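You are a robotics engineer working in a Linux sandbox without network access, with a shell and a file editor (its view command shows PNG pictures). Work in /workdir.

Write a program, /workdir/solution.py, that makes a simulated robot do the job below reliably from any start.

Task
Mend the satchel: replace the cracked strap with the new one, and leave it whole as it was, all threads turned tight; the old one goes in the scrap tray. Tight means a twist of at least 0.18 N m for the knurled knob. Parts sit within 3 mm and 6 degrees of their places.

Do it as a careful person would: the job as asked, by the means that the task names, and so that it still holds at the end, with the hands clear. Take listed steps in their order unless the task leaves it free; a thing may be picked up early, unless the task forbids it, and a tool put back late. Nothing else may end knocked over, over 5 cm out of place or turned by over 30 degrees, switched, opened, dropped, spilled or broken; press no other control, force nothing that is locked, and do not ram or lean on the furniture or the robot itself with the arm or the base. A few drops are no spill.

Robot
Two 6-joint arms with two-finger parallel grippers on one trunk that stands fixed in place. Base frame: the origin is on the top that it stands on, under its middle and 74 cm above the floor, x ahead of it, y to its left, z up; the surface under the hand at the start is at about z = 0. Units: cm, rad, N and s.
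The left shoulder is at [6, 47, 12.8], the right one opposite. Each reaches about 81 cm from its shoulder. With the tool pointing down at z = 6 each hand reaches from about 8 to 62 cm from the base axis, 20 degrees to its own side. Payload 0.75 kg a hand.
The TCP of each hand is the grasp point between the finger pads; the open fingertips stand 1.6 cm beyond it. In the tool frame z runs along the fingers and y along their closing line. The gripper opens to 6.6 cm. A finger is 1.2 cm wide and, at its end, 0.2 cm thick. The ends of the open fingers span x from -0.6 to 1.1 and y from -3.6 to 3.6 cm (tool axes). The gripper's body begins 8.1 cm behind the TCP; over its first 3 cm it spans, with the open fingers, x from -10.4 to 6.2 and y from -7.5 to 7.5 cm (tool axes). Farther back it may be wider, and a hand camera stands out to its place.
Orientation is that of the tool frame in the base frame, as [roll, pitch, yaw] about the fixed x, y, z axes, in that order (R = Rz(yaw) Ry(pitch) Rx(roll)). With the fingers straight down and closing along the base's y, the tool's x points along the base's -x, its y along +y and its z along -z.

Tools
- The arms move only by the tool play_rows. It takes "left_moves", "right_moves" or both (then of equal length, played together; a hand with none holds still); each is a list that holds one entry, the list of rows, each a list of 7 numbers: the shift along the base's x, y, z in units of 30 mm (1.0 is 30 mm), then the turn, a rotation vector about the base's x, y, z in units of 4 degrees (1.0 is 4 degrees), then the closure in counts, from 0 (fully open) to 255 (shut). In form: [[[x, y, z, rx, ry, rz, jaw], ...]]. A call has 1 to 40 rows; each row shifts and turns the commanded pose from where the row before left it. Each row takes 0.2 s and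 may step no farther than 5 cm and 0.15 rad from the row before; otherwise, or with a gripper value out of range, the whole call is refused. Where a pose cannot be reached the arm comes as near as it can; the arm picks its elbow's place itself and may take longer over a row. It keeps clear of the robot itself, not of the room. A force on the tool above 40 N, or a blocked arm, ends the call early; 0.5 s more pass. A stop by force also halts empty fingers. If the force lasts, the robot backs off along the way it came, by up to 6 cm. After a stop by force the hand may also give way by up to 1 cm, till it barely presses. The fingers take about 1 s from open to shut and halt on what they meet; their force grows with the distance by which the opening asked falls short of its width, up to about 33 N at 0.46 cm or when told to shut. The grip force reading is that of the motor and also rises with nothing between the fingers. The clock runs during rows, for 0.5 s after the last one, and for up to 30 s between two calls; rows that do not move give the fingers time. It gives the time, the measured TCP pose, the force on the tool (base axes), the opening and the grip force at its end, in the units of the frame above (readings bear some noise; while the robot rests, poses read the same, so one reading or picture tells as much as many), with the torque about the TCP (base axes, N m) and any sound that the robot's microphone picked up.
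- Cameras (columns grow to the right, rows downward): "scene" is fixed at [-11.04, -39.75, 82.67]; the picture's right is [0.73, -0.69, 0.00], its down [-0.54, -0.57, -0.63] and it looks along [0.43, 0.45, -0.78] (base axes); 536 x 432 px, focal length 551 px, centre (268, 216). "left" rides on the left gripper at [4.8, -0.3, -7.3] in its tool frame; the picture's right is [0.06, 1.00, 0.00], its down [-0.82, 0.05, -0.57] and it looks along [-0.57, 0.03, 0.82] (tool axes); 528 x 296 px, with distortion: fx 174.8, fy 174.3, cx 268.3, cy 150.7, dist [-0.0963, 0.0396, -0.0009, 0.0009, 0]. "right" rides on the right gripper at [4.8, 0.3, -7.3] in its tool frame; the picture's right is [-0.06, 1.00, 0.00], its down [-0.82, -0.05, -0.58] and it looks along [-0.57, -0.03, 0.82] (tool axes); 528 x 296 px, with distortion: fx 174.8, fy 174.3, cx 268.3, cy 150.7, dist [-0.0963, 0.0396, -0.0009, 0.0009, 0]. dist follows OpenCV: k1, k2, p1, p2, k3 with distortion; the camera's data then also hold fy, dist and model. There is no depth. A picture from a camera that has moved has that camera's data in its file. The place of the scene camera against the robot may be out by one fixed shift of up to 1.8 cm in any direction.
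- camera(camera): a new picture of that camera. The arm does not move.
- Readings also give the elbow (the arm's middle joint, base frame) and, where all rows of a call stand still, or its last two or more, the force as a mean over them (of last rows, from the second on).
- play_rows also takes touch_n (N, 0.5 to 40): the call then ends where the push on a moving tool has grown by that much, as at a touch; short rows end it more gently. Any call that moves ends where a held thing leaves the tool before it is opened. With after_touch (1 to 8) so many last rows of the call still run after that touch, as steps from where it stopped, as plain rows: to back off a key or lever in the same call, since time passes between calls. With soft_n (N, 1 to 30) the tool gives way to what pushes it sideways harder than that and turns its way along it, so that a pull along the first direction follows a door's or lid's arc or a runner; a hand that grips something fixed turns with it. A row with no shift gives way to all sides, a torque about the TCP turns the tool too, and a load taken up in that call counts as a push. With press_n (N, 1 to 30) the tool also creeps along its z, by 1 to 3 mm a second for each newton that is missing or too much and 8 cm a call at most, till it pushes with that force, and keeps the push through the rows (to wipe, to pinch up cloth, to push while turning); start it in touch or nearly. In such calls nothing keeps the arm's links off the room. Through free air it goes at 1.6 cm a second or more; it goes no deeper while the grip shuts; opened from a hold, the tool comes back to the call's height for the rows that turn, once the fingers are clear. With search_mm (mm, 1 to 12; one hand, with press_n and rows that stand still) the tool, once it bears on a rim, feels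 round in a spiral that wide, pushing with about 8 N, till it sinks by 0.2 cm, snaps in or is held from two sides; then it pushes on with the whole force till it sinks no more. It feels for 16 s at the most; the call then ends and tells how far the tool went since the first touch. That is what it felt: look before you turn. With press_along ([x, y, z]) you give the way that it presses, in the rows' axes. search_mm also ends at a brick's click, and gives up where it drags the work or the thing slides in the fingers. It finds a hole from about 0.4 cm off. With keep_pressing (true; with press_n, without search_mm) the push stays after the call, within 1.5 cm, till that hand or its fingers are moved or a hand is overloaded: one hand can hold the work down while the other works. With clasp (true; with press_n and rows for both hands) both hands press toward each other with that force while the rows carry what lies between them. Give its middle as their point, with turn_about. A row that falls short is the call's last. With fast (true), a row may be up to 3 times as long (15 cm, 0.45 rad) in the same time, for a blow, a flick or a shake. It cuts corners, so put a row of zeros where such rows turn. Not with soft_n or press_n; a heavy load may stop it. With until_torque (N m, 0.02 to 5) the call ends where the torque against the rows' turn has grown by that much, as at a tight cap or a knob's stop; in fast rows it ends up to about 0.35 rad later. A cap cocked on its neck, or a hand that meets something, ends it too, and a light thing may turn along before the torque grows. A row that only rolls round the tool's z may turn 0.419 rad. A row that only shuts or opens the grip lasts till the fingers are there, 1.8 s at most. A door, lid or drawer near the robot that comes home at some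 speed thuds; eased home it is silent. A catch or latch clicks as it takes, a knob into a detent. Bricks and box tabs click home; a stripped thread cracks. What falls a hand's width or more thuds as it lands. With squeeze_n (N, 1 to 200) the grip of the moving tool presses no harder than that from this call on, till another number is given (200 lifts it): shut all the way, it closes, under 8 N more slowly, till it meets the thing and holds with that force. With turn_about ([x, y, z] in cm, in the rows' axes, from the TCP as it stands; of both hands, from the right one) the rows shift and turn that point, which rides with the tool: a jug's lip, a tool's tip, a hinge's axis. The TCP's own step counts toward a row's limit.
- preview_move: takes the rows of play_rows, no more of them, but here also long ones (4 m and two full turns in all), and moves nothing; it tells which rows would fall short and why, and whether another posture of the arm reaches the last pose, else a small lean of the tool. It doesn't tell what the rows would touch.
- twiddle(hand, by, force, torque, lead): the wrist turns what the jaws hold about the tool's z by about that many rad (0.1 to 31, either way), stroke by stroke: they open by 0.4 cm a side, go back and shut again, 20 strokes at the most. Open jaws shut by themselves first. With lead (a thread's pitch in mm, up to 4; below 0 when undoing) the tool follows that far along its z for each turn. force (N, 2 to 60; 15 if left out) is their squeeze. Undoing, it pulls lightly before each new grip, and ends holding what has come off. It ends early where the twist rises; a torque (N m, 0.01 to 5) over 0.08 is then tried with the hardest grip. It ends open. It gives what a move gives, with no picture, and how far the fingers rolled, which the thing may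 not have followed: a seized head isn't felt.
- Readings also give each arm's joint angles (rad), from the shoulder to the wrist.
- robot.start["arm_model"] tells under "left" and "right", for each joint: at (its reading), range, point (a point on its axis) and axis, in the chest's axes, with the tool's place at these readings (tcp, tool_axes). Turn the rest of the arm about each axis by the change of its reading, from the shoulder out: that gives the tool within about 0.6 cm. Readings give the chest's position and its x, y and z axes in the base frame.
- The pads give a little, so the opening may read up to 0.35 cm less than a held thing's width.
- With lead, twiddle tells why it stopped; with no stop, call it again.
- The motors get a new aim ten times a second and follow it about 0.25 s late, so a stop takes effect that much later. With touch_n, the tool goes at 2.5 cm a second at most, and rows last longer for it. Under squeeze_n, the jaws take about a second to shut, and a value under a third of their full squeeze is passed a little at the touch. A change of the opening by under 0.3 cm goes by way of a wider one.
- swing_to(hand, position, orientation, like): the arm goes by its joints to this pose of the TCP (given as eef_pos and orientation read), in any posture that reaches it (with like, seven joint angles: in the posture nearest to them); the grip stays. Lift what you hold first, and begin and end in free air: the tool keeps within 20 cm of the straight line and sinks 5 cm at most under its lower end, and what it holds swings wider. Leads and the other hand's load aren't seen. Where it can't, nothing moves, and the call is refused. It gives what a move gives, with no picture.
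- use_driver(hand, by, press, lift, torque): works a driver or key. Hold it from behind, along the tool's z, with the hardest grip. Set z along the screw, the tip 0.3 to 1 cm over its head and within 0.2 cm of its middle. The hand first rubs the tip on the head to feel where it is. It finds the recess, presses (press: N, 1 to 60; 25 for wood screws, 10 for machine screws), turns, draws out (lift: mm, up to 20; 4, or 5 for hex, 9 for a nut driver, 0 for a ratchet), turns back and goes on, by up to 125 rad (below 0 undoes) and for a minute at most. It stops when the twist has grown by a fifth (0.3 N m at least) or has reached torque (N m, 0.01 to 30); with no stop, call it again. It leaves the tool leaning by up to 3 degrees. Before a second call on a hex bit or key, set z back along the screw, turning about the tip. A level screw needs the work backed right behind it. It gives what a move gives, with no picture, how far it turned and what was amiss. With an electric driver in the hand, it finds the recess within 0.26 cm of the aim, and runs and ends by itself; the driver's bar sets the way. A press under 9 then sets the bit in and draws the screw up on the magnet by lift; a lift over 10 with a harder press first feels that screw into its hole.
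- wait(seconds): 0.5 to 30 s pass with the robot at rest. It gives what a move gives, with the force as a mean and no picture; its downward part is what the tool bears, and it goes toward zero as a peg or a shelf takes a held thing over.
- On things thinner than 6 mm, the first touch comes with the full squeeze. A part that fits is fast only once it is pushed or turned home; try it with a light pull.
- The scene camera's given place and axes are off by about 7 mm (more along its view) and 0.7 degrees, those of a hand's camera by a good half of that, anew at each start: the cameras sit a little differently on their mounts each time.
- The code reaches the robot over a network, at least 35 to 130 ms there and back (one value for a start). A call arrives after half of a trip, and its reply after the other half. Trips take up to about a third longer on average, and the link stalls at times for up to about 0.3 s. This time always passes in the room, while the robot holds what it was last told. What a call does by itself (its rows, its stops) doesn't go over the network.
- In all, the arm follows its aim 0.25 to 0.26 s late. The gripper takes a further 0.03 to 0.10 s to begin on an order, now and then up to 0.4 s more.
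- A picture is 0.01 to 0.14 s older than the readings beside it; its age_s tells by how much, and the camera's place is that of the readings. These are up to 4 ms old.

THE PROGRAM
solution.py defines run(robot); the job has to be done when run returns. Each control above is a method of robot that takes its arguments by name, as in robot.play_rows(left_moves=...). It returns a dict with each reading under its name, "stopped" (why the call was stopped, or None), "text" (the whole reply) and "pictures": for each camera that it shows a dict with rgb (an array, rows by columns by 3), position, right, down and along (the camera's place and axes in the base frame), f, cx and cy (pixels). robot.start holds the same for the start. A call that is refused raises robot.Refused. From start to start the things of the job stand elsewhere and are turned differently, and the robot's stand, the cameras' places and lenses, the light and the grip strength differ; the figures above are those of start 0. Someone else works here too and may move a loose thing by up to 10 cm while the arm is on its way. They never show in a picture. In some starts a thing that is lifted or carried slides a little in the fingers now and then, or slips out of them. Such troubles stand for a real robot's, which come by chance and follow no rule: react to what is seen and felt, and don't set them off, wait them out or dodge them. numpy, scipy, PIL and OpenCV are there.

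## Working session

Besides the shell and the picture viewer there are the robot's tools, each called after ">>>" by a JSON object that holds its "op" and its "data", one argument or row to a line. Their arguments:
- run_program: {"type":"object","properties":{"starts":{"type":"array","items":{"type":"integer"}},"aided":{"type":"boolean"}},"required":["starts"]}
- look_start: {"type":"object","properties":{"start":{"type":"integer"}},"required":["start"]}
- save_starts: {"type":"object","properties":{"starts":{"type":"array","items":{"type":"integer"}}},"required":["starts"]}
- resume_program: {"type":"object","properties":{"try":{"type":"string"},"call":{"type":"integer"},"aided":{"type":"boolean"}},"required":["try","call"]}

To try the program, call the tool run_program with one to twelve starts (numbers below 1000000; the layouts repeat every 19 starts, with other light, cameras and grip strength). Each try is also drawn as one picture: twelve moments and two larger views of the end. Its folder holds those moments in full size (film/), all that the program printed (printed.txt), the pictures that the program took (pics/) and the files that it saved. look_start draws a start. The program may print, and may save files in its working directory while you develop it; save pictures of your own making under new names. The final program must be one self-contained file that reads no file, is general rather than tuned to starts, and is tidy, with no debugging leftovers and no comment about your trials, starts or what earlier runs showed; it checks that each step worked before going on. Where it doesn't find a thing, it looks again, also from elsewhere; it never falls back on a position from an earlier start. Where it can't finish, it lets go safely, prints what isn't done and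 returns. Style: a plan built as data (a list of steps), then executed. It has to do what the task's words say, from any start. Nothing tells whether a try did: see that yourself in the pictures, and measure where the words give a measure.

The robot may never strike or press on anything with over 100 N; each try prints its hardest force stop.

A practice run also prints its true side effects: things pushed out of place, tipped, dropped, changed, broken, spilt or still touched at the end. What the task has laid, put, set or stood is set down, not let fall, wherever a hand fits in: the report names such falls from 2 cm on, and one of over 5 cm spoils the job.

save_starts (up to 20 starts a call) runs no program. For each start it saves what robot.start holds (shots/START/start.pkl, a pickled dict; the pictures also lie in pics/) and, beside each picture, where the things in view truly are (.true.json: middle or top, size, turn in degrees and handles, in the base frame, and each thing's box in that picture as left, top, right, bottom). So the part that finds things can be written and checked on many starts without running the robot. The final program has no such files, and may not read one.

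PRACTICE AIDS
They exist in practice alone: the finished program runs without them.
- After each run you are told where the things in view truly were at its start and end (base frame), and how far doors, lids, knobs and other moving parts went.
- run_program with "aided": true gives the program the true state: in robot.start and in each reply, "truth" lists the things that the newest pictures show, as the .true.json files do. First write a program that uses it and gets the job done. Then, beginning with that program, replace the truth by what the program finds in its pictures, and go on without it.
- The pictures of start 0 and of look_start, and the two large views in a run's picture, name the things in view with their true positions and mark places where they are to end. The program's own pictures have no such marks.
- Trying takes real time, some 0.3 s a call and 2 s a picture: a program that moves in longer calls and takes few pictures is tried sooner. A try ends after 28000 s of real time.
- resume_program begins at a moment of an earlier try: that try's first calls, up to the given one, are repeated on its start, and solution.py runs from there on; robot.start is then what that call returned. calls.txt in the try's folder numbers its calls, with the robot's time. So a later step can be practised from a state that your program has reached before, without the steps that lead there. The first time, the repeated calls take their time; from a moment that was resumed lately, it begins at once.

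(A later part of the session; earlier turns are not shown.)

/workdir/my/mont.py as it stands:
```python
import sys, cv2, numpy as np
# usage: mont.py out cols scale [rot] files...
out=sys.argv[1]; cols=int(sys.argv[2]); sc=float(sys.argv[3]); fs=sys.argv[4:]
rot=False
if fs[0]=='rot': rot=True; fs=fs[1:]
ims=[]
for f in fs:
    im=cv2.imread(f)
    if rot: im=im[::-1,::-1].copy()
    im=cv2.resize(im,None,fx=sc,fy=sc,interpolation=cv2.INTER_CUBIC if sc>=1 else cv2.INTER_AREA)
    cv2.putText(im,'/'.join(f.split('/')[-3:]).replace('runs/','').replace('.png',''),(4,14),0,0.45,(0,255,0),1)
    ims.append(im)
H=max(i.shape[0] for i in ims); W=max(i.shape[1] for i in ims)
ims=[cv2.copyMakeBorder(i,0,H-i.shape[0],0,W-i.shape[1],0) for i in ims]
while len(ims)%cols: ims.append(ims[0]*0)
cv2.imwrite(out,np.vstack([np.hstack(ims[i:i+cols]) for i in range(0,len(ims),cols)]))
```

```bash
cd /workdir; for s in $(seq 19 37); do echo "== $s"; grep -A1 -E "^(mount|snap (r1|r2|n0|n1|n2|l0))" runs/02?_start$s/log.txt | grep -vE "^(--|  at|snap .park)" | cut -c1-170; done
```

```text
== 19
mount True [-0.16 -0.18  0.22 -0.03 -0.13  0.11]
mount True [-0.4   0.43 -0.07 -0.08  0.09 -0.02]
snap r1 True 97 tool in thing [-1.93 -0.12 11.69 -1.31 -0.89  1.05] thing [32.84 -0.48  6.    0.    0.    0.22] w 6.6
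snap r2 True 101 tool in thing [-2.05 -0.02  5.9  -0.15  0.26  0.15] thing [32.87 -0.49  6.   -0.   -0.    0.37] w 6.6
snap n0 None 101 tool in thing [-2.05  0.04 13.15 -0.05  0.08 -0.09] thing [ 19.41  -9.67   0.     0.     0.   -81.  ] w 6.6
    true new strap [19.0, -7.1, 0.6] -171.0 0 [0.0, 1.2]
snap n1 True 51 tool in thing [-1.93 -0.5   8.15  3.94  1.45  0.03] thing [ 19.4   -9.73   0.04  -4.1    1.75 -81.06] w 6.6
    true new strap [19.0, -7.1, 0.6] -171.0 0 [0.0, 1.2]
snap n2 False 0 tool in thing [-3.62 -0.    5.02  0.01  0.04 -0.11] thing [ 19.4   -9.73   0.04  -4.1    1.75 -81.06] w 4.6
    true new strap [13.7, -6.6, 0.6] -170.0 0 [0.0, 1.2]
snap l0 True 91 tool in thing [-1.96  4.01 12.79  0.54 -0.13  0.27] thing [32.77 -0.3   6.   -0.    0.    0.82] w 6.6
== 20
mount True [-0.5  -0.1  -0.39  0.01 -0.18  0.09]
mount True [ 0.13 -0.29  0.27  0.15  0.17  0.04]
snap r1 True 110 tool in thing [-2.32 -0.23 11.99  0.21  4.63 -5.15] thing [ 19.52  -3.73   6.    -0.    -0.01 -11.65] w 6.59
snap r2 True 106 tool in thing [-2.02  0.07  6.02  0.27  0.1  -0.18] thing [ 19.49  -3.73   6.    -0.01  -0.01 -12.06] w 6.59
snap n0 None 106 tool in thing [-1.99 -0.05 13.11  0.26 -0.25  0.18] thing [ 29.06 -39.8    0.     0.     0.   -25.  ] w 6.59
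    true new strap [26.7, -38.7, 0.6] -115.0 0 [0.0, 1.2]
snap n1 True 50 tool in thing [-1.45 -1.35  7.94  6.01  0.91 -1.69] thing [ 29.   -39.2    0.08  -6.11   0.16 -23.64] w 6.59
    true new strap [26.7, -38.7, 0.6] -115.0 0 [0.0, 1.2]
snap n2 True 48 tool in thing [-3.52  0.08  5.18 -0.85 -0.13 -0.32] thing [ 28.92 -39.21  -0.02  -4.88  -0.14 -23.67] w 4.61
    true new strap [26.7, -38.7, 0.6] -115.0 0 [0.0, 1.2]
snap l0 True 109 tool in thing [-3.04  2.67 12.66 -1.44 -2.5  -6.35] thing [ 20.68  -4.16   6.     0.     0.01 -10.77] w 6.59
== 21
mount True [ 0.43 -0.12 -0.07 -0.23 -0.24  0.04]
mount True [-0.12  0.4   0.4   0.02 -0.22 -0.1 ]
snap r1 True 111 tool in thing [-1.62 -1.38 11.63 -3.15  3.03  3.79] thing [23.48  0.04  6.    0.   -0.01 15.39] w 6.6
snap r2 True 98 tool in thing [-2.02 -0.13  5.87 -0.09 -0.   -0.01] thing [23.49  0.08  6.    0.01  0.01 16.13] w 6.6
snap n0 None 98 tool in thing [-2.11  0.05 13.01  0.21  0.08  1.4 ] thing [  28.07  -26.8     0.5    -0.     -0.   -126.  ] w 6.6
    true new strap [29.6, -24.7, 1.1] 144.0 8 [-0.1, 2.3]
snap n1 True 45 tool in thing [-1.7  -0.54  8.25 10.96  5.81  3.35] thing [  26.83  -26.74    0.6   -12.5     8.54 -126.92] w 6.6
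    true new strap [29.6, -24.7, 1.1] 144.0 8 [-0.1, 2.3]
snap n2 True 49 tool in thing [-3.75  0.2   5.11 -2.61 -0.63 -0.23] thing [  26.71  -26.86    0.54  -10.15    5.84 -126.95] w 4.6
    true new strap [29.6, -24.7, 1.1] 144.0 8 [-0.1, 2.3]
snap l0 True 74 tool in thing [-0.4   4.19 13.08  0.29  2.17  0.02] thing [23.96 -0.24  6.    0.   -0.01 18.29] w 6.6
== 22
mount True [-0.2   0.01 -0.57 -0.3  -0.32 -0.29]
mount True [-0.03  0.27 -0.7   0.37  0.16  0.08]
snap r1 True 117 tool in thing [-2.08  0.01 11.65  0.37  1.78 -2.99] thing [ 27.12   2.     6.    -0.    -0.   -13.24] w 6.6
snap r2 True 114 tool in thing [-2.    0.14  6.04 -0.03  0.07 -0.18] thing [ 27.12   2.02   6.    -0.01  -0.   -13.47] w 6.6
snap n0 None 114 tool in thing [-2.06  0.06 12.95  0.14  0.25 -0.13] thing [ 48.7  -28.95   0.7    0.     0.    60.  ] w 6.6
    true new strap [47.4, -31.2, 1.3] -30.0 7 [-0.1, 2.7]
snap n1 True 55 tool in thing [-1.58  1.13  7.75 -8.84  5.63 -0.69] thing [ 48.8  -28.69   0.98  10.86  -0.32  60.41] w 6.6
    true new strap [47.4, -31.2, 1.3] -30.0 7 [-0.1, 2.7]
snap n2 True 54 tool in thing [-3.35 -0.49  5.25  2.85  1.51 -0.07] thing [ 48.84 -28.64   0.93   8.93  -3.2   59.8 ] w 4.61
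    true new strap [47.4, -31.2, 1.3] -30.0 7 [-0.1, 2.7]
snap l0 True 99 tool in thing [-2.55  3.97 12.76  2.56 -2.44  0.51] thing [ 27.55   2.19   6.    -0.01   0.01 -15.55] w 6.6
== 23
mount True [-0.06 -0.24 -0.79 -0.16 -0.11  0.12]
mount True [ 0.17 -0.26 -0.08  0.01  0.27  0.02]
snap r1 True 106 tool in thing [-1.91 -0.22 11.98 -1.12  0.02 -1.8 ] thing [23.92 -5.57  6.    0.   -0.   15.9 ] w 6.6
snap r2 True 115 tool in thing [-2.07 -0.05  5.99  0.13 -0.09  0.16] thing [23.92 -5.53  6.   -0.   -0.   15.84] w 6.6
snap n0 None 115 tool in thing [-2.01  0.07 12.96  0.22  0.09 -0.26] thing [  33.51  -35.27    0.8    -0.     -0.   -174.  ] w 6.6
    true new strap [36.1, -35.0, 1.4] 96.0 0 [0.8, 2.0]
snap n1 True 56 tool in thing [-1.76 -0.19  8.25  0.94  2.61 -0.61] thing [  33.44  -35.39    0.79   -3.54    1.11 -173.46] w 6.6
    true new strap [36.1, -35.0, 1.4] 96.0 0 [0.8, 2.0]
snap n2 True 52 tool in thing [-3.7   0.03  5.07 -0.63 -0.46 -0.06] thing [  33.33  -35.41    0.78   -2.64    0.31 -173.64] w 4.6
    true new strap [36.1, -35.0, 1.4] 96.0 0 [0.8, 2.0]
snap l0 True 74 tool in thing [ 0.16  5.02 12.78  3.2   1.11  0.58] thing [23.31 -5.81  6.   -0.   -0.01 15.18] w 6.6
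== 24
mount True [ 0.1   0.15 -0.62  0.12 -0.18  0.32]
mount True [-0.12 -0.12 -0.82 -0.15  0.28 -0.22]
snap r1 True 78 tool in thing [-0.72 -1.32 11.61 -5.48 -0.75 -0.17] thing [26.16 -2.01  6.    0.01 -0.    3.7 ] w 6.6
snap r2 True 107 tool in thing [-2.15 -0.09  6.06 -0.05 -0.04 -0.03] thing [26.26 -2.03  6.    0.01 -0.01  4.04] w 6.6
snap n0 None 107 tool in thing [-2.03 -0.01 13.04  2.52  1.5  -0.13] thing [ 21.5  -26.53   0.8    0.     0.   108.  ] w 6.6
    true new strap [22.3, -29.0, 1.4] 18.0 0 [0.8, 2.0]
snap n1 True 52 tool in thing [-1.27 -1.51  8.02  2.35  2.46  0.13] thing [ 20.53 -27.18   0.84   0.83  -4.02 108.03] w 6.6
    true new strap [22.3, -29.0, 1.4] 18.0 0 [0.8, 2.0]
snap n2 True 52 tool in thing [-3.62 -0.03  5.   -0.88 -0.75 -0.03] thing [ 20.52 -27.17   0.84   0.64  -2.63 108.06] w 4.6
    true new strap [22.3, -29.0, 1.4] 18.0 0 [0.8, 2.0]
snap l0 True 109 tool in thing [-1.77  4.01 12.88 -0.3   0.16 -0.3 ] thing [26.71 -1.47  6.    0.   -0.    3.96] w 6.6
== 25
mount True [-0.14  0.25  0.26 -0.35 -0.2   0.28]
mount True [ 0.03 -0.14  0.44  0.07 -0.01  0.29]
snap r1 True 99 tool in thing [-2.53  0.69 11.35  1.62 -1.39 -5.49] thing [ 27.74   1.6    6.    -0.     0.01 -10.62] w 6.59
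snap r2 True 94 tool in thing [-2.04  0.04  5.98  0.16 -0.02 -0.21] thing [ 27.74   1.63   6.    -0.     0.02 -10.6 ] w 6.59
snap n0 None 94 tool in thing [-1.88 -0.04 13.01 -0.25 -0.17  0.11] thing [ 29.27 -23.99   1.1    0.     0.    75.  ] w 6.59
    true new strap [28.6, -26.5, 1.7] -15.0 10 [0.0, 3.3]
snap n1 True 54 tool in thing [-0.96  1.59  7.79 -5.64  8.26 -3.91] thing [ 29.93 -24.03   1.37  10.17  -3.51  78.58] w 6.59
    true new strap [28.6, -26.5, 1.7] -15.0 10 [0.0, 3.3]
snap n2 True 54 tool in thing [-3.26 -0.49  5.21  3.59  2.   -0.05] thing [ 30.02 -23.92   1.4    8.46  -7.34  77.23] w 4.61
    true new strap [28.6, -26.5, 1.7] -15.0 10 [0.0, 3.3]
snap l0 True 104 tool in thing [-2.68  4.44 12.85  1.39  0.33  2.78] thing [ 26.66   1.61   6.    -0.    -0.   -15.33] w 6.59
== 26
mount True [ 0.21  0.12  0.59 -0.03 -0.33  0.17]
mount True [ 0.14 -0.31  0.86 -0.02  0.36  0.19]
snap r1 True 95 tool in thing [-2.07  0.21 11.86  1.08 -0.15 -1.07] thing [26.01 -6.51  6.   -0.    0.   -4.42] w 6.6
snap r2 True 91 tool in thing [-2.05 -0.01  6.03  0.25 -0.04  0.21] thing [26.03 -6.46  6.   -0.   -0.   -4.5 ] w 6.6
snap n0 None 91 tool in thing [-2.07  0.   12.95  0.1   0.32  0.17] thing [ 45.47 -27.69   1.1    0.     0.    44.  ] w 6.6
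    true new strap [43.6, -29.5, 1.7] -46.0 12 [-0.1, 3.6]
snap n1 True 48 tool in thing [-3.44  1.26  7.82 -8.91 -8.95 -1.32] thing [ 45.6  -27.61   0.81   5.03  12.01  44.7 ] w 6.6
    true new strap [43.6, -29.5, 1.7] -46.0 12 [-0.1, 3.6]
snap n2 True 53 tool in thing [-3.5  -0.12  5.    0.58  0.07 -0.  ] thing [ 45.63 -27.63   0.78   4.61  11.46  44.56] w 4.6
    true new strap [43.6, -29.5, 1.7] -46.0 12 [-0.1, 3.6]
snap l0 True 115 tool in thing [-2.69  4.06 13.09 -2.38  2.77 -0.2 ] thing [25.55 -7.25  6.    0.01 -0.01 -4.78] w 6.6
== 27
mount True [ 0.43  0.   -0.22  0.29 -0.21 -0.03]
mount True [-0.11  0.02 -0.21  0.14  0.28 -0.27]
snap r1 True 98 tool in thing [-1.68 -0.08 11.7  -1.01 -0.17 -0.96] thing [30.61 -7.72  6.    0.    0.    0.47] w 6.6
snap r2 True 108 tool in thing [-1.93 -0.01  5.88 -0.18  0.13 -0.01] thing [30.57 -7.76  6.    0.01 -0.    0.19] w 6.6
snap n0 None 108 tool in thing [-2.03  0.09 13.1  -0.11  0.09 -0.25] thing [  37.    -34.05    0.8    -0.     -0.   -179.  ] w 6.6
    true new strap [39.6, -34.0, 1.4] 91.0 0 [0.8, 2.0]
snap n1 True 56 tool in thing [-2.13 -0.17  8.28  0.01  1.32  0.39] thing [  36.84  -34.13    0.68   -1.88    0.04 -179.31] w 6.6
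    true new strap [39.6, -34.0, 1.4] 91.0 0 [0.8, 2.0]
snap n2 True 54 tool in thing [-3.69  0.13  5.01 -2.21  0.6   0.15] thing [  36.85  -34.13    0.68   -2.35   -3.18 -179.24] w 4.6
    true new strap [39.6, -34.0, 1.4] 91.0 0 [0.8, 2.0]
snap l0 True 89 tool in thing [-2.19  3.93 12.91 -6.46 -1.58  2.09] thing [30.56 -7.86  6.    0.   -0.   -0.95] w 6.6
== 28
mount True [ 0.24  0.51 -1.11 -0.14 -0.34  0.03]
mount True [-0.27  0.03 -0.36  0.13 -0.02  0.09]
snap r1 True 79 tool in thing [-1.3  -0.4  11.93 -1.06 -0.74  1.19] thing [ 23.04  -2.88   6.     0.    -0.   -17.69] w 6.6
snap r2 True 105 tool in thing [-2.05 -0.    6.19 -0.35 -0.11  0.04] thing [ 23.06  -2.98   6.     0.    -0.01 -17.87] w 6.6
snap n0 None 105 tool in thing [-1.97  0.07 13.02  5.41 -2.6  -0.05] thing [  11.81  -24.17    0.5    -0.     -0.   -174.  ] w 6.6
    true new strap [14.4, -23.9, 1.1] 96.0 17 [0.0, 2.2]
snap n1 True 51 tool in thing [ -2.49   2.28   7.7  -18.35  -0.43   0.65] thing [  11.49  -24.45    0.55    2.11  -27.99 -172.45] w 6.6
    true new strap [14.4, -23.9, 1.1] 96.0 17 [0.0, 2.2]
snap n2 True 48 tool in thing [-3.41  0.02  5.26  0.01  0.77 -0.16] thing [  11.45  -24.58    0.46    1.19  -27.65 -173.07] w 4.6
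    true new strap [14.4, -23.9, 1.1] 96.0 17 [0.0, 2.2]
snap l0 True 109 tool in thing [-2.86  3.32 12.79  1.39 -3.14 -4.13] thing [ 23.92  -2.41   6.    -0.     0.01 -15.13] w 6.6
== 29
mount True [ 0.24 -0.42  0.14 -0.05 -0.03  0.04]
mount True [-0.14  0.23 -0.77  0.1   0.14 -0.19]
snap r1 True 96 tool in thing [-1.91 -0.24 11.87 -0.88 -0.16 -1.08] thing [20.71 -5.53  6.    0.    0.   18.64] w 6.6
snap r2 True 106 tool in thing [-2.16 -0.11  6.11  0.19  0.02  0.15] thing [20.72 -5.53  6.   -0.   -0.01 18.52] w 6.6
snap n0 None 106 tool in thing [-2.15  0.1  12.98 12.13 -8.31 -0.19] thing [ 20.24 -36.9    0.     0.     0.   155.  ] w 6.6
    true new strap [22.6, -38.0, 0.6] 65.0 0 [0.0, 1.2]
snap n1 True 50 tool in thing [-1.91 -0.69  8.05 11.55 -3.51 -0.35] thing [ 20.18 -36.94   0.06   0.76  -6.3  154.99] w 6.6
    true new strap [22.6, -38.0, 0.6] 65.0 0 [0.0, 1.2]
snap n2 True 54 tool in thing [-3.62  0.26  5.06 -2.95  0.01  0.06] thing [ 20.19 -36.9    0.03   1.66  -2.42 154.54] w 4.59
    true new strap [22.6, -38.0, 0.6] 65.0 0 [0.0, 1.2]
snap l0 True 64 tool in thing [-0.1   3.82 12.8   0.66 -1.44  1.5 ] thing [20.73 -5.47  6.   -0.    0.   17.17] w 6.6
== 30
mount True [-0.39 -0.14 -0.26 -0.06 -0.07  0.49]
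mount True [-0.16 -0.3   0.07  0.16  0.1   0.29]
snap r1 True 87 tool in thing [-1.94  0.25 11.54 -0.28 -2.06 -4.8 ] thing [20.26 -1.79  6.   -0.    0.01  0.06] w 6.61
snap r2 True 96 tool in thing [-1.93 -0.01  6.1  -0.16  0.06 -0.41] thing [20.21 -1.81  6.    0.    0.01 -0.03] w 6.61
snap n0 None 96 tool in thing [-2.03  0.05 13.01  0.13 -0.06  0.13] thing [ 29.96 -37.07   0.4    0.     0.   -61.  ] w 6.61
    true new strap [28.7, -34.8, 1.0] -151.0 4 [0.0, 2.1]
snap n1 True 47 tool in thing [-2.85  2.56  8.23 -0.88 -3.13 -6.67] thing [ 28.64 -38.55   0.23   2.59   2.12 -54.9 ] w 6.61
    true new strap [26.0, -36.5, 0.7] -142.0 1 [0.0, 1.3]
snap n2 False 0 tool in thing [-3.6   0.08  5.18  0.19  0.02  0.05] thing [ 28.64 -38.55   0.23   2.59   2.12 -54.9 ] w 4.61
    true new strap [20.2, -39.9, 0.6] -137.0 0 [0.0, 1.2]
snap l0 True 73 tool in thing [-2.18  3.37 12.41 -0.3  -3.7  -2.69] thing [20.53 -1.64  6.    0.    0.01 -2.13] w 6.61
== 31
mount True [-0.36  0.07 -0.02 -0.04 -0.16  0.2 ]
mount True [-0.16 -0.26  0.2   0.14  0.33  0.21]
snap r1 True 108 tool in thing [-2.33  0.02 11.77  0.51  0.55 -1.33] thing [ 20.13   0.7    6.    -0.    -0.   -24.04] w 6.61
snap r2 True 97 tool in thing [-1.84  0.04  6.03  0.17  0.07 -0.21] thing [ 20.15   0.76   6.    -0.01  -0.   -24.28] w 6.61
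snap n0 None 97 tool in thing [ -2.     0.05  13.15  -0.55 -17.76  14.61] thing [  17.85  -35.5     0.5    -0.     -0.   -142.  ] w 6.61
    true new strap [19.9, -33.9, 1.1] 128.0 4 [0.0, 2.2]
snap n1 True 37 tool in thing [ -2.25  -0.52   8.24   2.41 -15.99  13.65] thing [  18.12  -35.41    0.22    3.29    5.67 -141.51] w 6.61
    true new strap [19.9, -33.9, 1.1] 128.0 4 [0.0, 2.2]
snap n2 True 41 tool in thing [-3.51 -0.11  5.11  1.77 -6.08  6.83] thing [  18.1   -35.42    0.27    2.79    7.86 -141.61] w 4.58
    true new strap [19.9, -33.9, 1.1] 128.0 4 [0.0, 2.2]
snap l0 True 112 tool in thing [-3.78  3.45 12.77 -0.85  0.29 -2.24] thing [ 19.91   0.41   6.     0.    -0.   -23.57] w 6.61
== 32
mount True [ 0.17 -0.05 -0.15 -0.17  0.13  0.04]
mount True [ 0.21 -0.01 -0.79  0.06 -0.02 -0.12]
snap r1 True 73 tool in thing [-2.04  0.76 12.03  0.56 -3.6   2.71] thing [24.43  0.55  6.   -0.    0.01 17.81] w 6.59
snap r2 True 110 tool in thing [-2.29  0.18  6.02 -0.3   0.09  0.18] thing [24.52  0.41  6.   -0.01 -0.   18.01] w 6.59
snap n0 None 110 tool in thing [-1.89 -0.06 13.   -0.04 -0.04  0.14] thing [  31.43  -30.61    0.4    -0.     -0.   -112.  ] w 6.59
    true new strap [32.4, -28.2, 1.0] 158.0 14 [0.0, 2.1]
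snap n1 True 52 tool in thing [-1.61 -2.78  7.54 15.4   0.98  1.29] thing [  32.11  -30.63    0.56  -10.73   14.57 -112.34] w 6.59
    true new strap [32.4, -28.2, 1.0] 158.0 14 [0.0, 2.1]
snap n2 True 51 tool in thing [-3.34  0.04  5.04  0.11  0.27 -0.05] thing [  32.18  -30.62    0.55  -10.47   13.93 -111.78] w 4.59
    true new strap [32.4, -28.2, 1.0] 158.0 14 [0.0, 2.1]
snap l0 True 68 tool in thing [-0.3   3.95 12.74  0.54  0.    0.03] thing [23.55  0.5   6.    0.   -0.   18.99] w 6.59
== 33
mount True [-0.16  0.49  0.83  0.29 -0.36 -0.11]
mount True [ 0.08  0.19  0.65 -0.12  0.23 -0.15]
snap r1 True 99 tool in thing [-1.8  -0.88 11.84 -1.33  2.41 -1.13] thing [20.72 -1.42  6.    0.   -0.01 15.16] w 6.59
snap r2 True 94 tool in thing [-2.02  0.04  5.98  0.1   0.    0.1 ] thing [20.71 -1.4   6.    0.   -0.01 15.17] w 6.59
snap n0 None 94 tool in thing [-2.   -0.09 13.02  0.03  0.17 -0.34] thing [ 39.02 -31.77   0.     0.     0.    14.  ] w 6.59
    true new strap [36.5, -32.4, 0.6] -76.0 0 [0.0, 1.2]
snap n1 True 42 tool in thing [-1.48 -0.25  8.28  0.54  0.12  0.77] thing [ 38.51 -31.69  -0.16  -0.74  -0.35  13.67] w 6.59
    true new strap [36.5, -32.4, 0.6] -76.0 0 [0.0, 1.2]
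snap n2 True 53 tool in thing [-3.21  0.04  4.86 -1.07  0.93 -0.03] thing [ 38.42 -31.7   -0.01   0.55  -1.26  13.67] w 4.61
    true new strap [36.5, -32.4, 0.6] -76.0 0 [0.0, 1.2]
snap l0 True 75 tool in thing [-0.93  4.19 12.91 -0.37  1.76 -3.92] thing [20.98 -2.08  6.    0.   -0.   17.56] w 6.59
== 34
mount True [-0.02 -0.26 -0.34  0.34 -0.37  0.19]
mount True [-0.24 -0.12 -0.13 -0.13  0.07  0.26]
snap r1 True 109 tool in thing [-1.92  0.13 11.8   0.13 -0.02 -0.37] thing [25.56 -0.9   6.   -0.    0.   27.23] w 6.59
snap r2 True 103 tool in thing [-2.02 -0.05  6.08  0.16 -0.17  0.08] thing [25.51 -0.88  6.    0.01  0.01 27.2 ] w 6.59
snap n0 None 103 tool in thing [-2.04 -0.04 13.02 -0.34  0.33  0.08] thing [ 28.03 -30.49   0.     0.     0.   171.  ] w 6.59
    true new strap [30.6, -30.9, 0.6] 81.0 0 [0.0, 1.2]
snap n1 True 52 tool in thing [-1.54  0.03  8.13 -0.05  1.91 -0.12] thing [ 28.13 -30.54   0.02   2.54  -0.47 171.19] w 6.59
    true new strap [30.6, -30.9, 0.6] 81.0 0 [0.0, 1.2]
snap n2 True 47 tool in thing [-3.65 -0.12  5.08  0.53  0.01  0.21] thing [ 27.98 -30.57  -0.02   2.36  -1.08 170.49] w 4.61
    true new strap [30.6, -30.9, 0.6] 81.0 0 [0.0, 1.2]
snap l0 True 65 tool in thing [ 0.22  4.17 12.58  3.26  0.91  2.63] thing [24.81 -0.61  6.   -0.01 -0.01 25.71] w 6.59
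== 35
mount True [ 0.13 -0.27 -0.04  0.15 -0.09  0.14]
mount True [-0.13  0.11  0.54 -0.05  0.17 -0.09]
snap r1 True 115 tool in thing [-2.02  0.28 11.61  0.19 -1.05 -1.02] thing [22.32 -1.45  6.   -0.    0.   -0.16] w 6.61
snap r2 True 116 tool in thing [-1.94  0.01  6.02  0.01 -0.31 -0.21] thing [22.32 -1.42  6.    0.    0.   -0.18] w 6.61
snap n0 None 116 tool in thing [-2.19  0.05 13.05  0.07  0.4  -0.36] thing [  24.51  -25.92    0.8    -0.     -0.   -157.  ] w 6.61
    true new strap [26.9, -24.9, 1.4] 113.0 0 [0.8, 2.0]
snap n1 True 56 tool in thing [-1.77 -0.19  8.12  0.21  1.58 -0.8 ] thing [  24.71  -26.05    0.79   -1.94   -0.17 -156.36] w 6.61
    true new strap [26.9, -24.9, 1.4] 113.0 0 [0.8, 2.0]
snap n2 True 50 tool in thing [-3.73 -0.01  5.08 -0.88  0.37  0.19] thing [  24.62  -26.11    0.76   -1.82   -1.21 -156.69] w 4.6
    true new strap [26.9, -24.9, 1.4] 113.0 0 [0.8, 2.0]
snap l0 True 92 tool in thing [-1.32  4.65 12.75  1.92 -1.13  0.22] thing [21.86 -1.37  6.   -0.    0.   -0.87] w 6.61
== 36
mount True [ 0.03  0.02  0.54 -0.22 -0.38  0.02]
mount True [-0.05  0.02 -0.01 -0.13  0.02  0.23]
snap r1 True 106 tool in thing [-1.83 -0.69 11.88 -0.01  2.47 -4.77] thing [29.38 -8.11  6.   -0.   -0.01  6.27] w 6.6
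snap r2 True 96 tool in thing [-1.94 -0.07  5.96  0.01 -0.05 -0.05] thing [29.37 -8.09  6.   -0.01 -0.02  5.6 ] w 6.6
snap n0 None 96 tool in thing [-1.94 -0.07 13.01 -0.09 -0.06 -0.07] thing [ 41.77 -36.14   0.5    0.     0.     8.  ] w 6.6
    true new strap [39.2, -36.5, 1.1] -82.0 16 [0.0, 2.2]
snap n1 True 45 tool in thing [ -1.56   1.8    7.77 -17.19   0.34  -1.11] thing [ 41.42 -35.77   0.59  16.99   0.76   8.82] w 6.6
    true new strap [39.2, -36.5, 1.1] -82.0 16 [0.0, 2.2]
snap n2 True 54 tool in thing [-3.38 -0.02  5.01 -0.49  0.32  0.4 ] thing [ 41.38 -35.87   0.65  17.17   0.66   8.39] w 4.6
    true new strap [39.2, -36.5, 1.1] -82.0 16 [0.0, 2.2]
snap l0 True 74 tool in thing [-1.29  4.35 12.58 -6.66 -3.15 -2.19] thing [29.73 -8.17  6.   -0.    0.    5.15] w 6.6
== 37
mount True [ 0.09 -0.2  -0.22  0.11  0.04  0.02]
mount True [ 0.18 -0.19 -0.13 -0.06  0.31  0.07]
snap r1 True 98 tool in thing [-1.87 -0.18 12.1   0.97  2.09  4.17] thing [ 32.37   0.74   6.    -0.    -0.01 -15.44] w 6.6
snap r2 True 96 tool in thing [-2.17  0.    6.11 -0.23 -0.29  0.14] thing [ 32.44   0.68   6.    -0.    -0.02 -15.56] w 6.6
snap n0 None 96 tool in thing [-1.97  0.08 13.   -0.14  0.    0.07] thing [  30.73  -34.1     0.6    -0.     -0.   -133.  ] w 6.6
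    true new strap [32.5, -32.2, 1.2] 137.0 13 [-0.1, 2.5]
snap n1 True 46 tool in thing [-1.87 -1.66  7.82 14.97 -2.92  2.55] thing [  30.68  -33.33    0.63   -4.14   19.19 -134.54] w 6.6
    true new strap [32.5, -32.2, 1.2] 137.0 13 [-0.1, 2.5]
snap n2 True 48 tool in thing [-3.56  0.15  5.19 -1.35  0.87  0.22] thing [  30.55  -33.43    0.51   -4.11   16.93 -134.4 ] w 4.6
    true new strap [32.5, -32.2, 1.2] 137.0 13 [-0.1, 2.5]
snap l0 True 109 tool in thing [-2.74  4.13 12.85 -0.11  0.97  1.66] thing [ 32.57   0.2    6.     0.    -0.   -13.55] w 6.6
```

```bash
cd /workdir; python3 my/mont.py my/a.png 4 0.85 $(for s in $(seq 19 37); do echo runs/02?_start$s/r3.png; done); python3 my/mont.py my/b.png 4 0.85 $(for s in $(seq 19 37); do echo runs/02?_start$s/n2.png; done)
```

```text
(no output)
```

View /workdir/my/a.png

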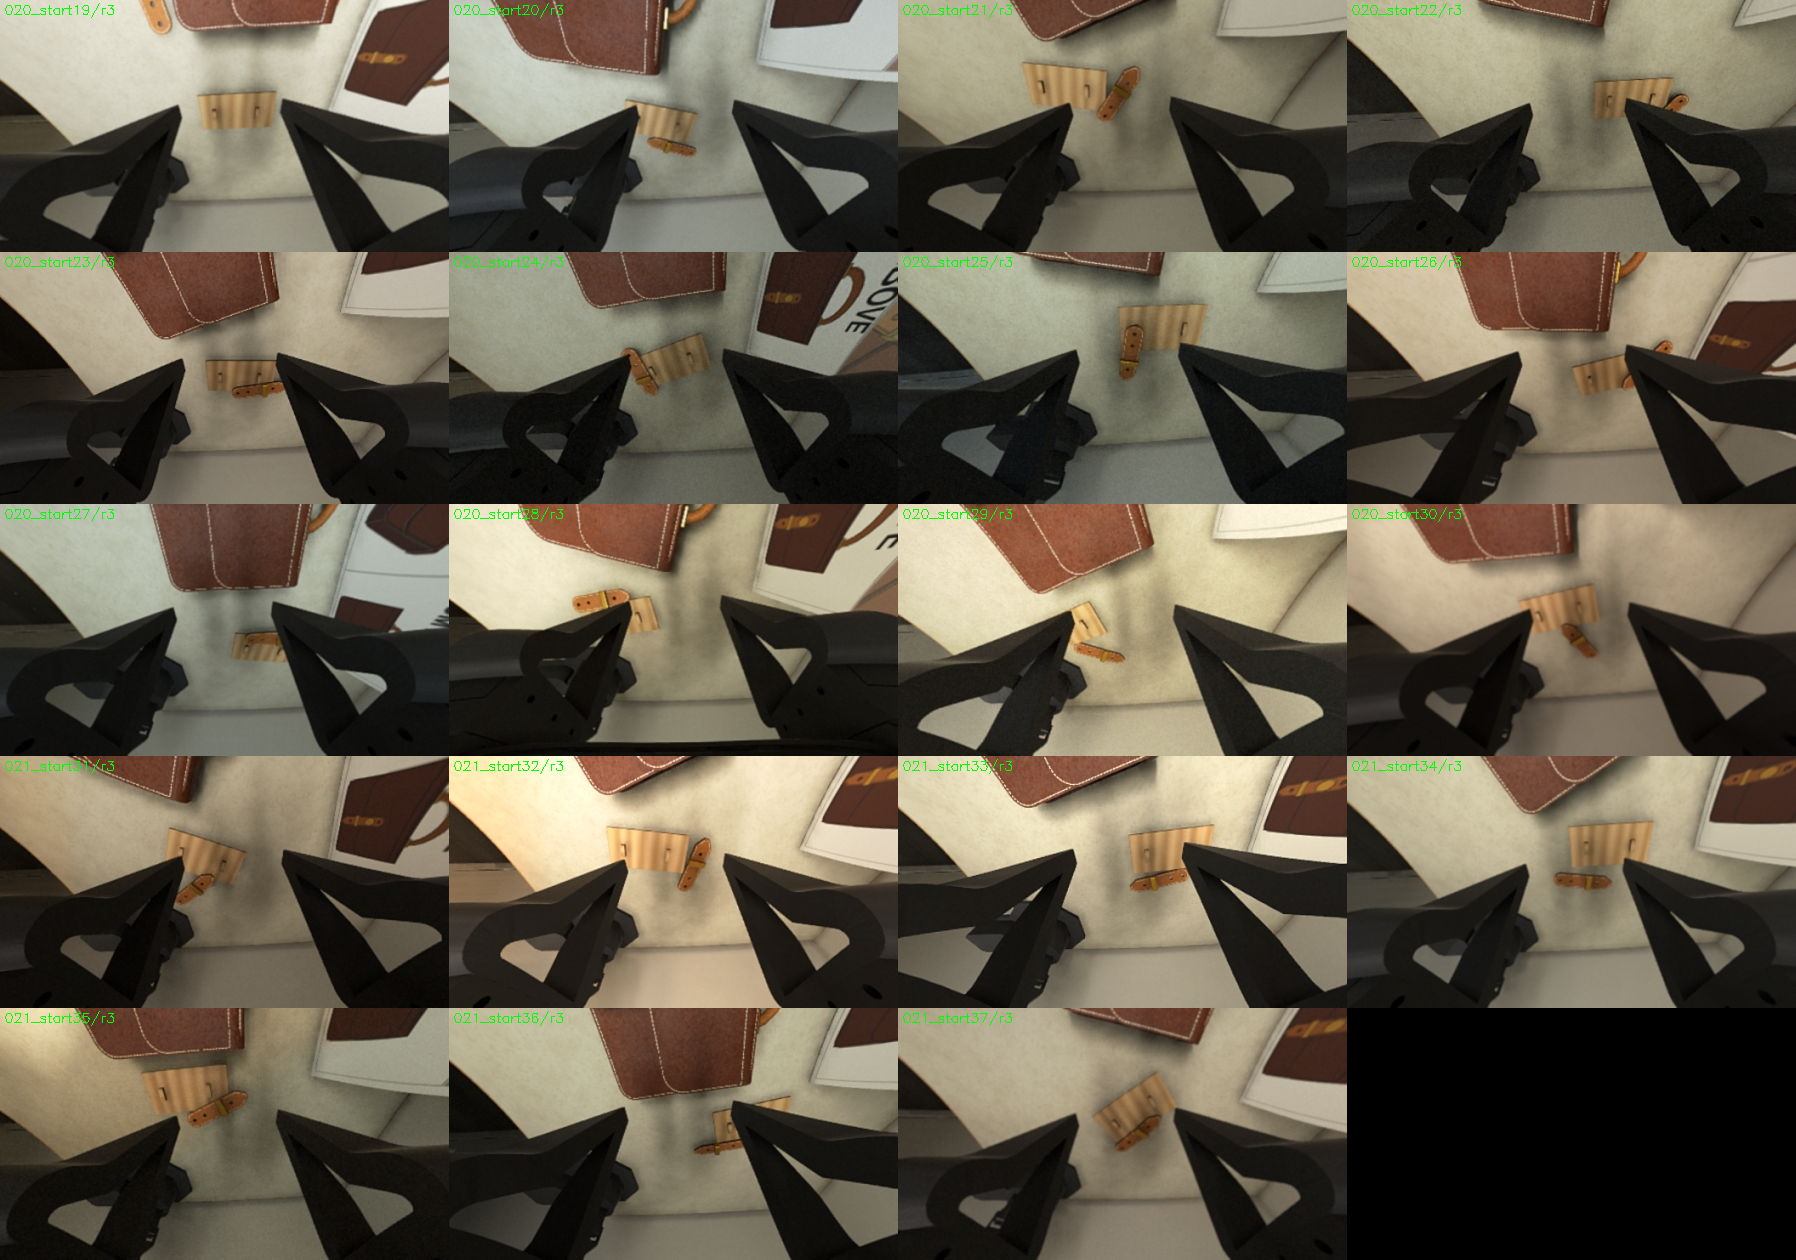

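View /workdir/my/b.png

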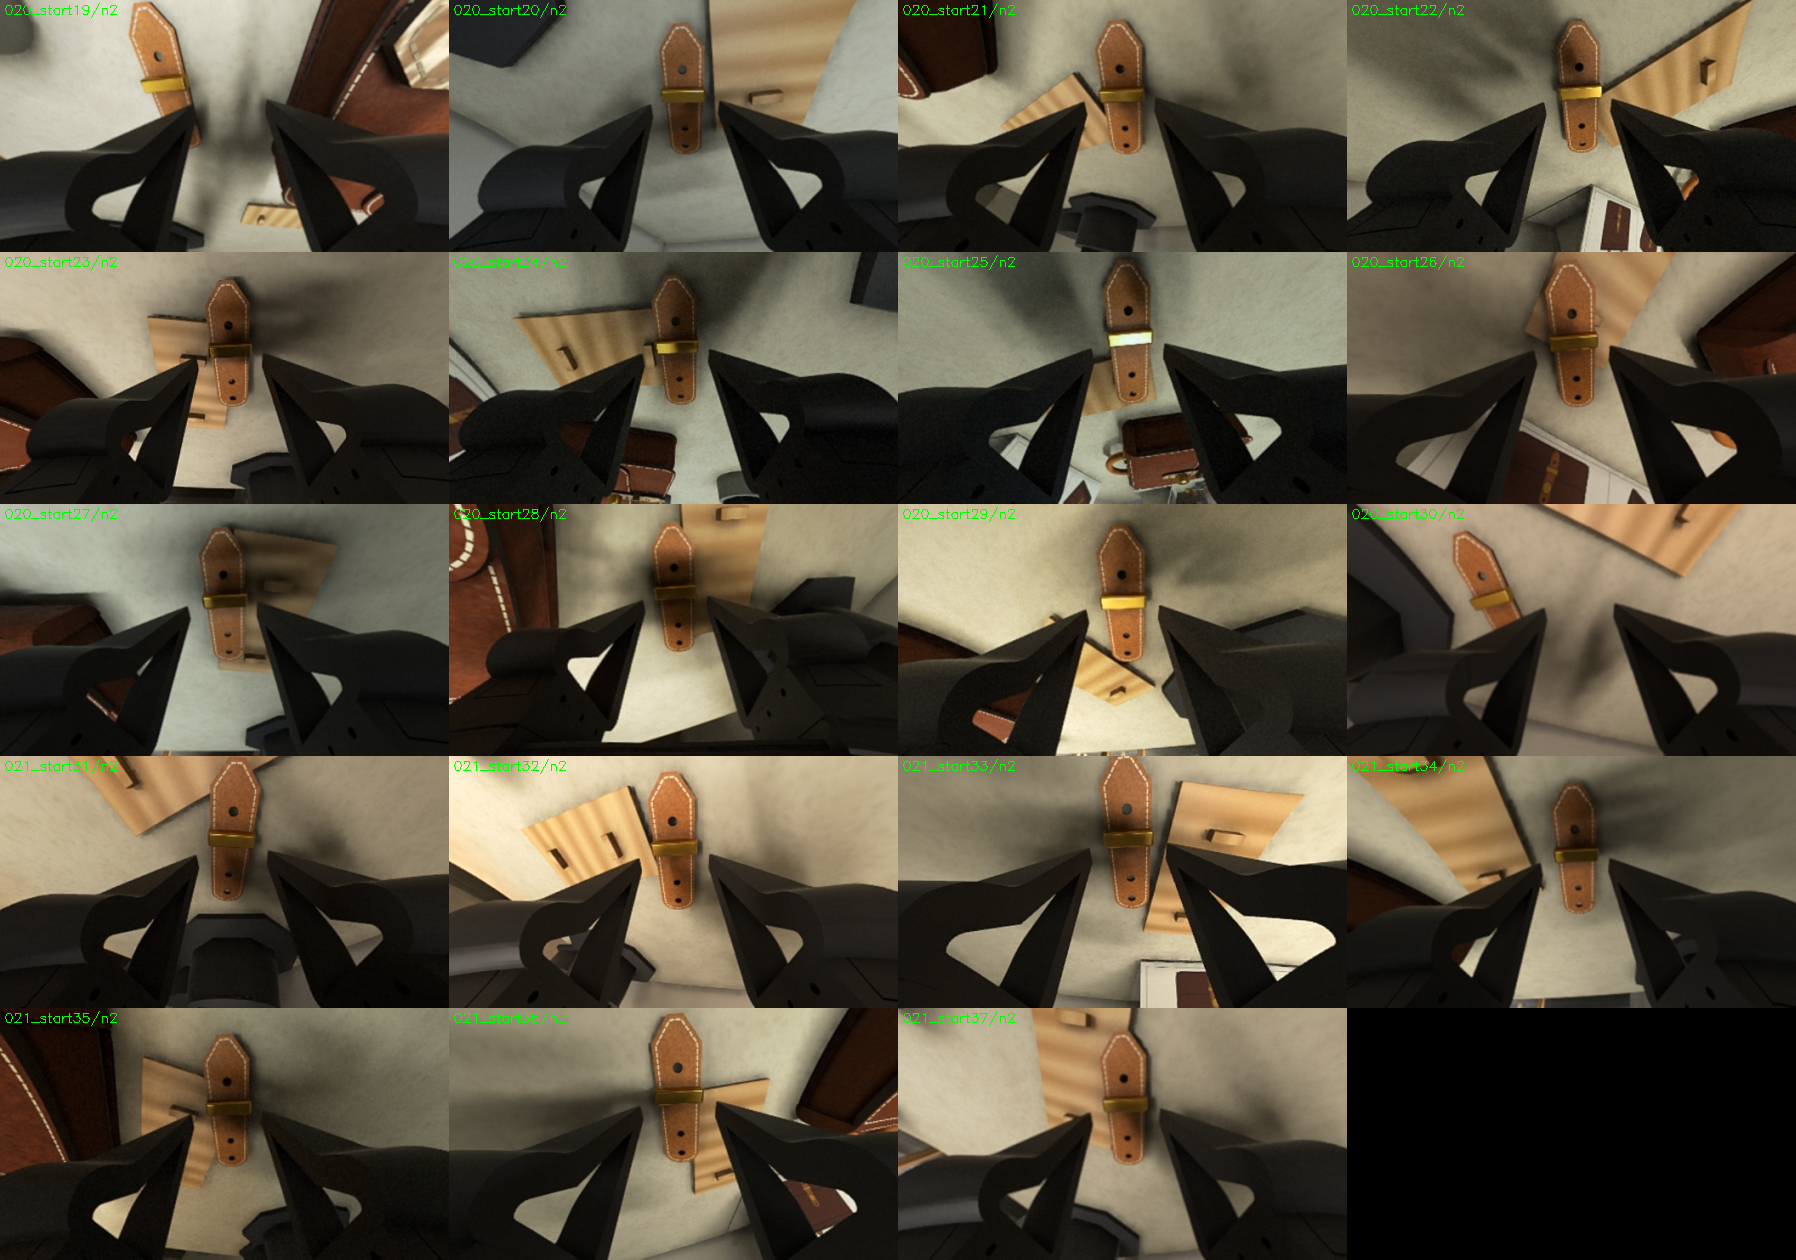

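```bash
cd /workdir; python3 my/mont.py my/a.png 6 0.6 $(for s in 19 20 22 24 25 26 28 29 31 35 36 37; do for n in r0 r4 rpark; do echo runs/02?_start$s/$n.png; done; done); python3 my/mont.py my/b.png 6 0.6 $(for s in 19 20 22 24 25 27 29 31 33 35 36 37; do for n in l1 l2 l3; do echo runs/02?_start$s/$n.png; done; done)
```

```text
(no output)
```

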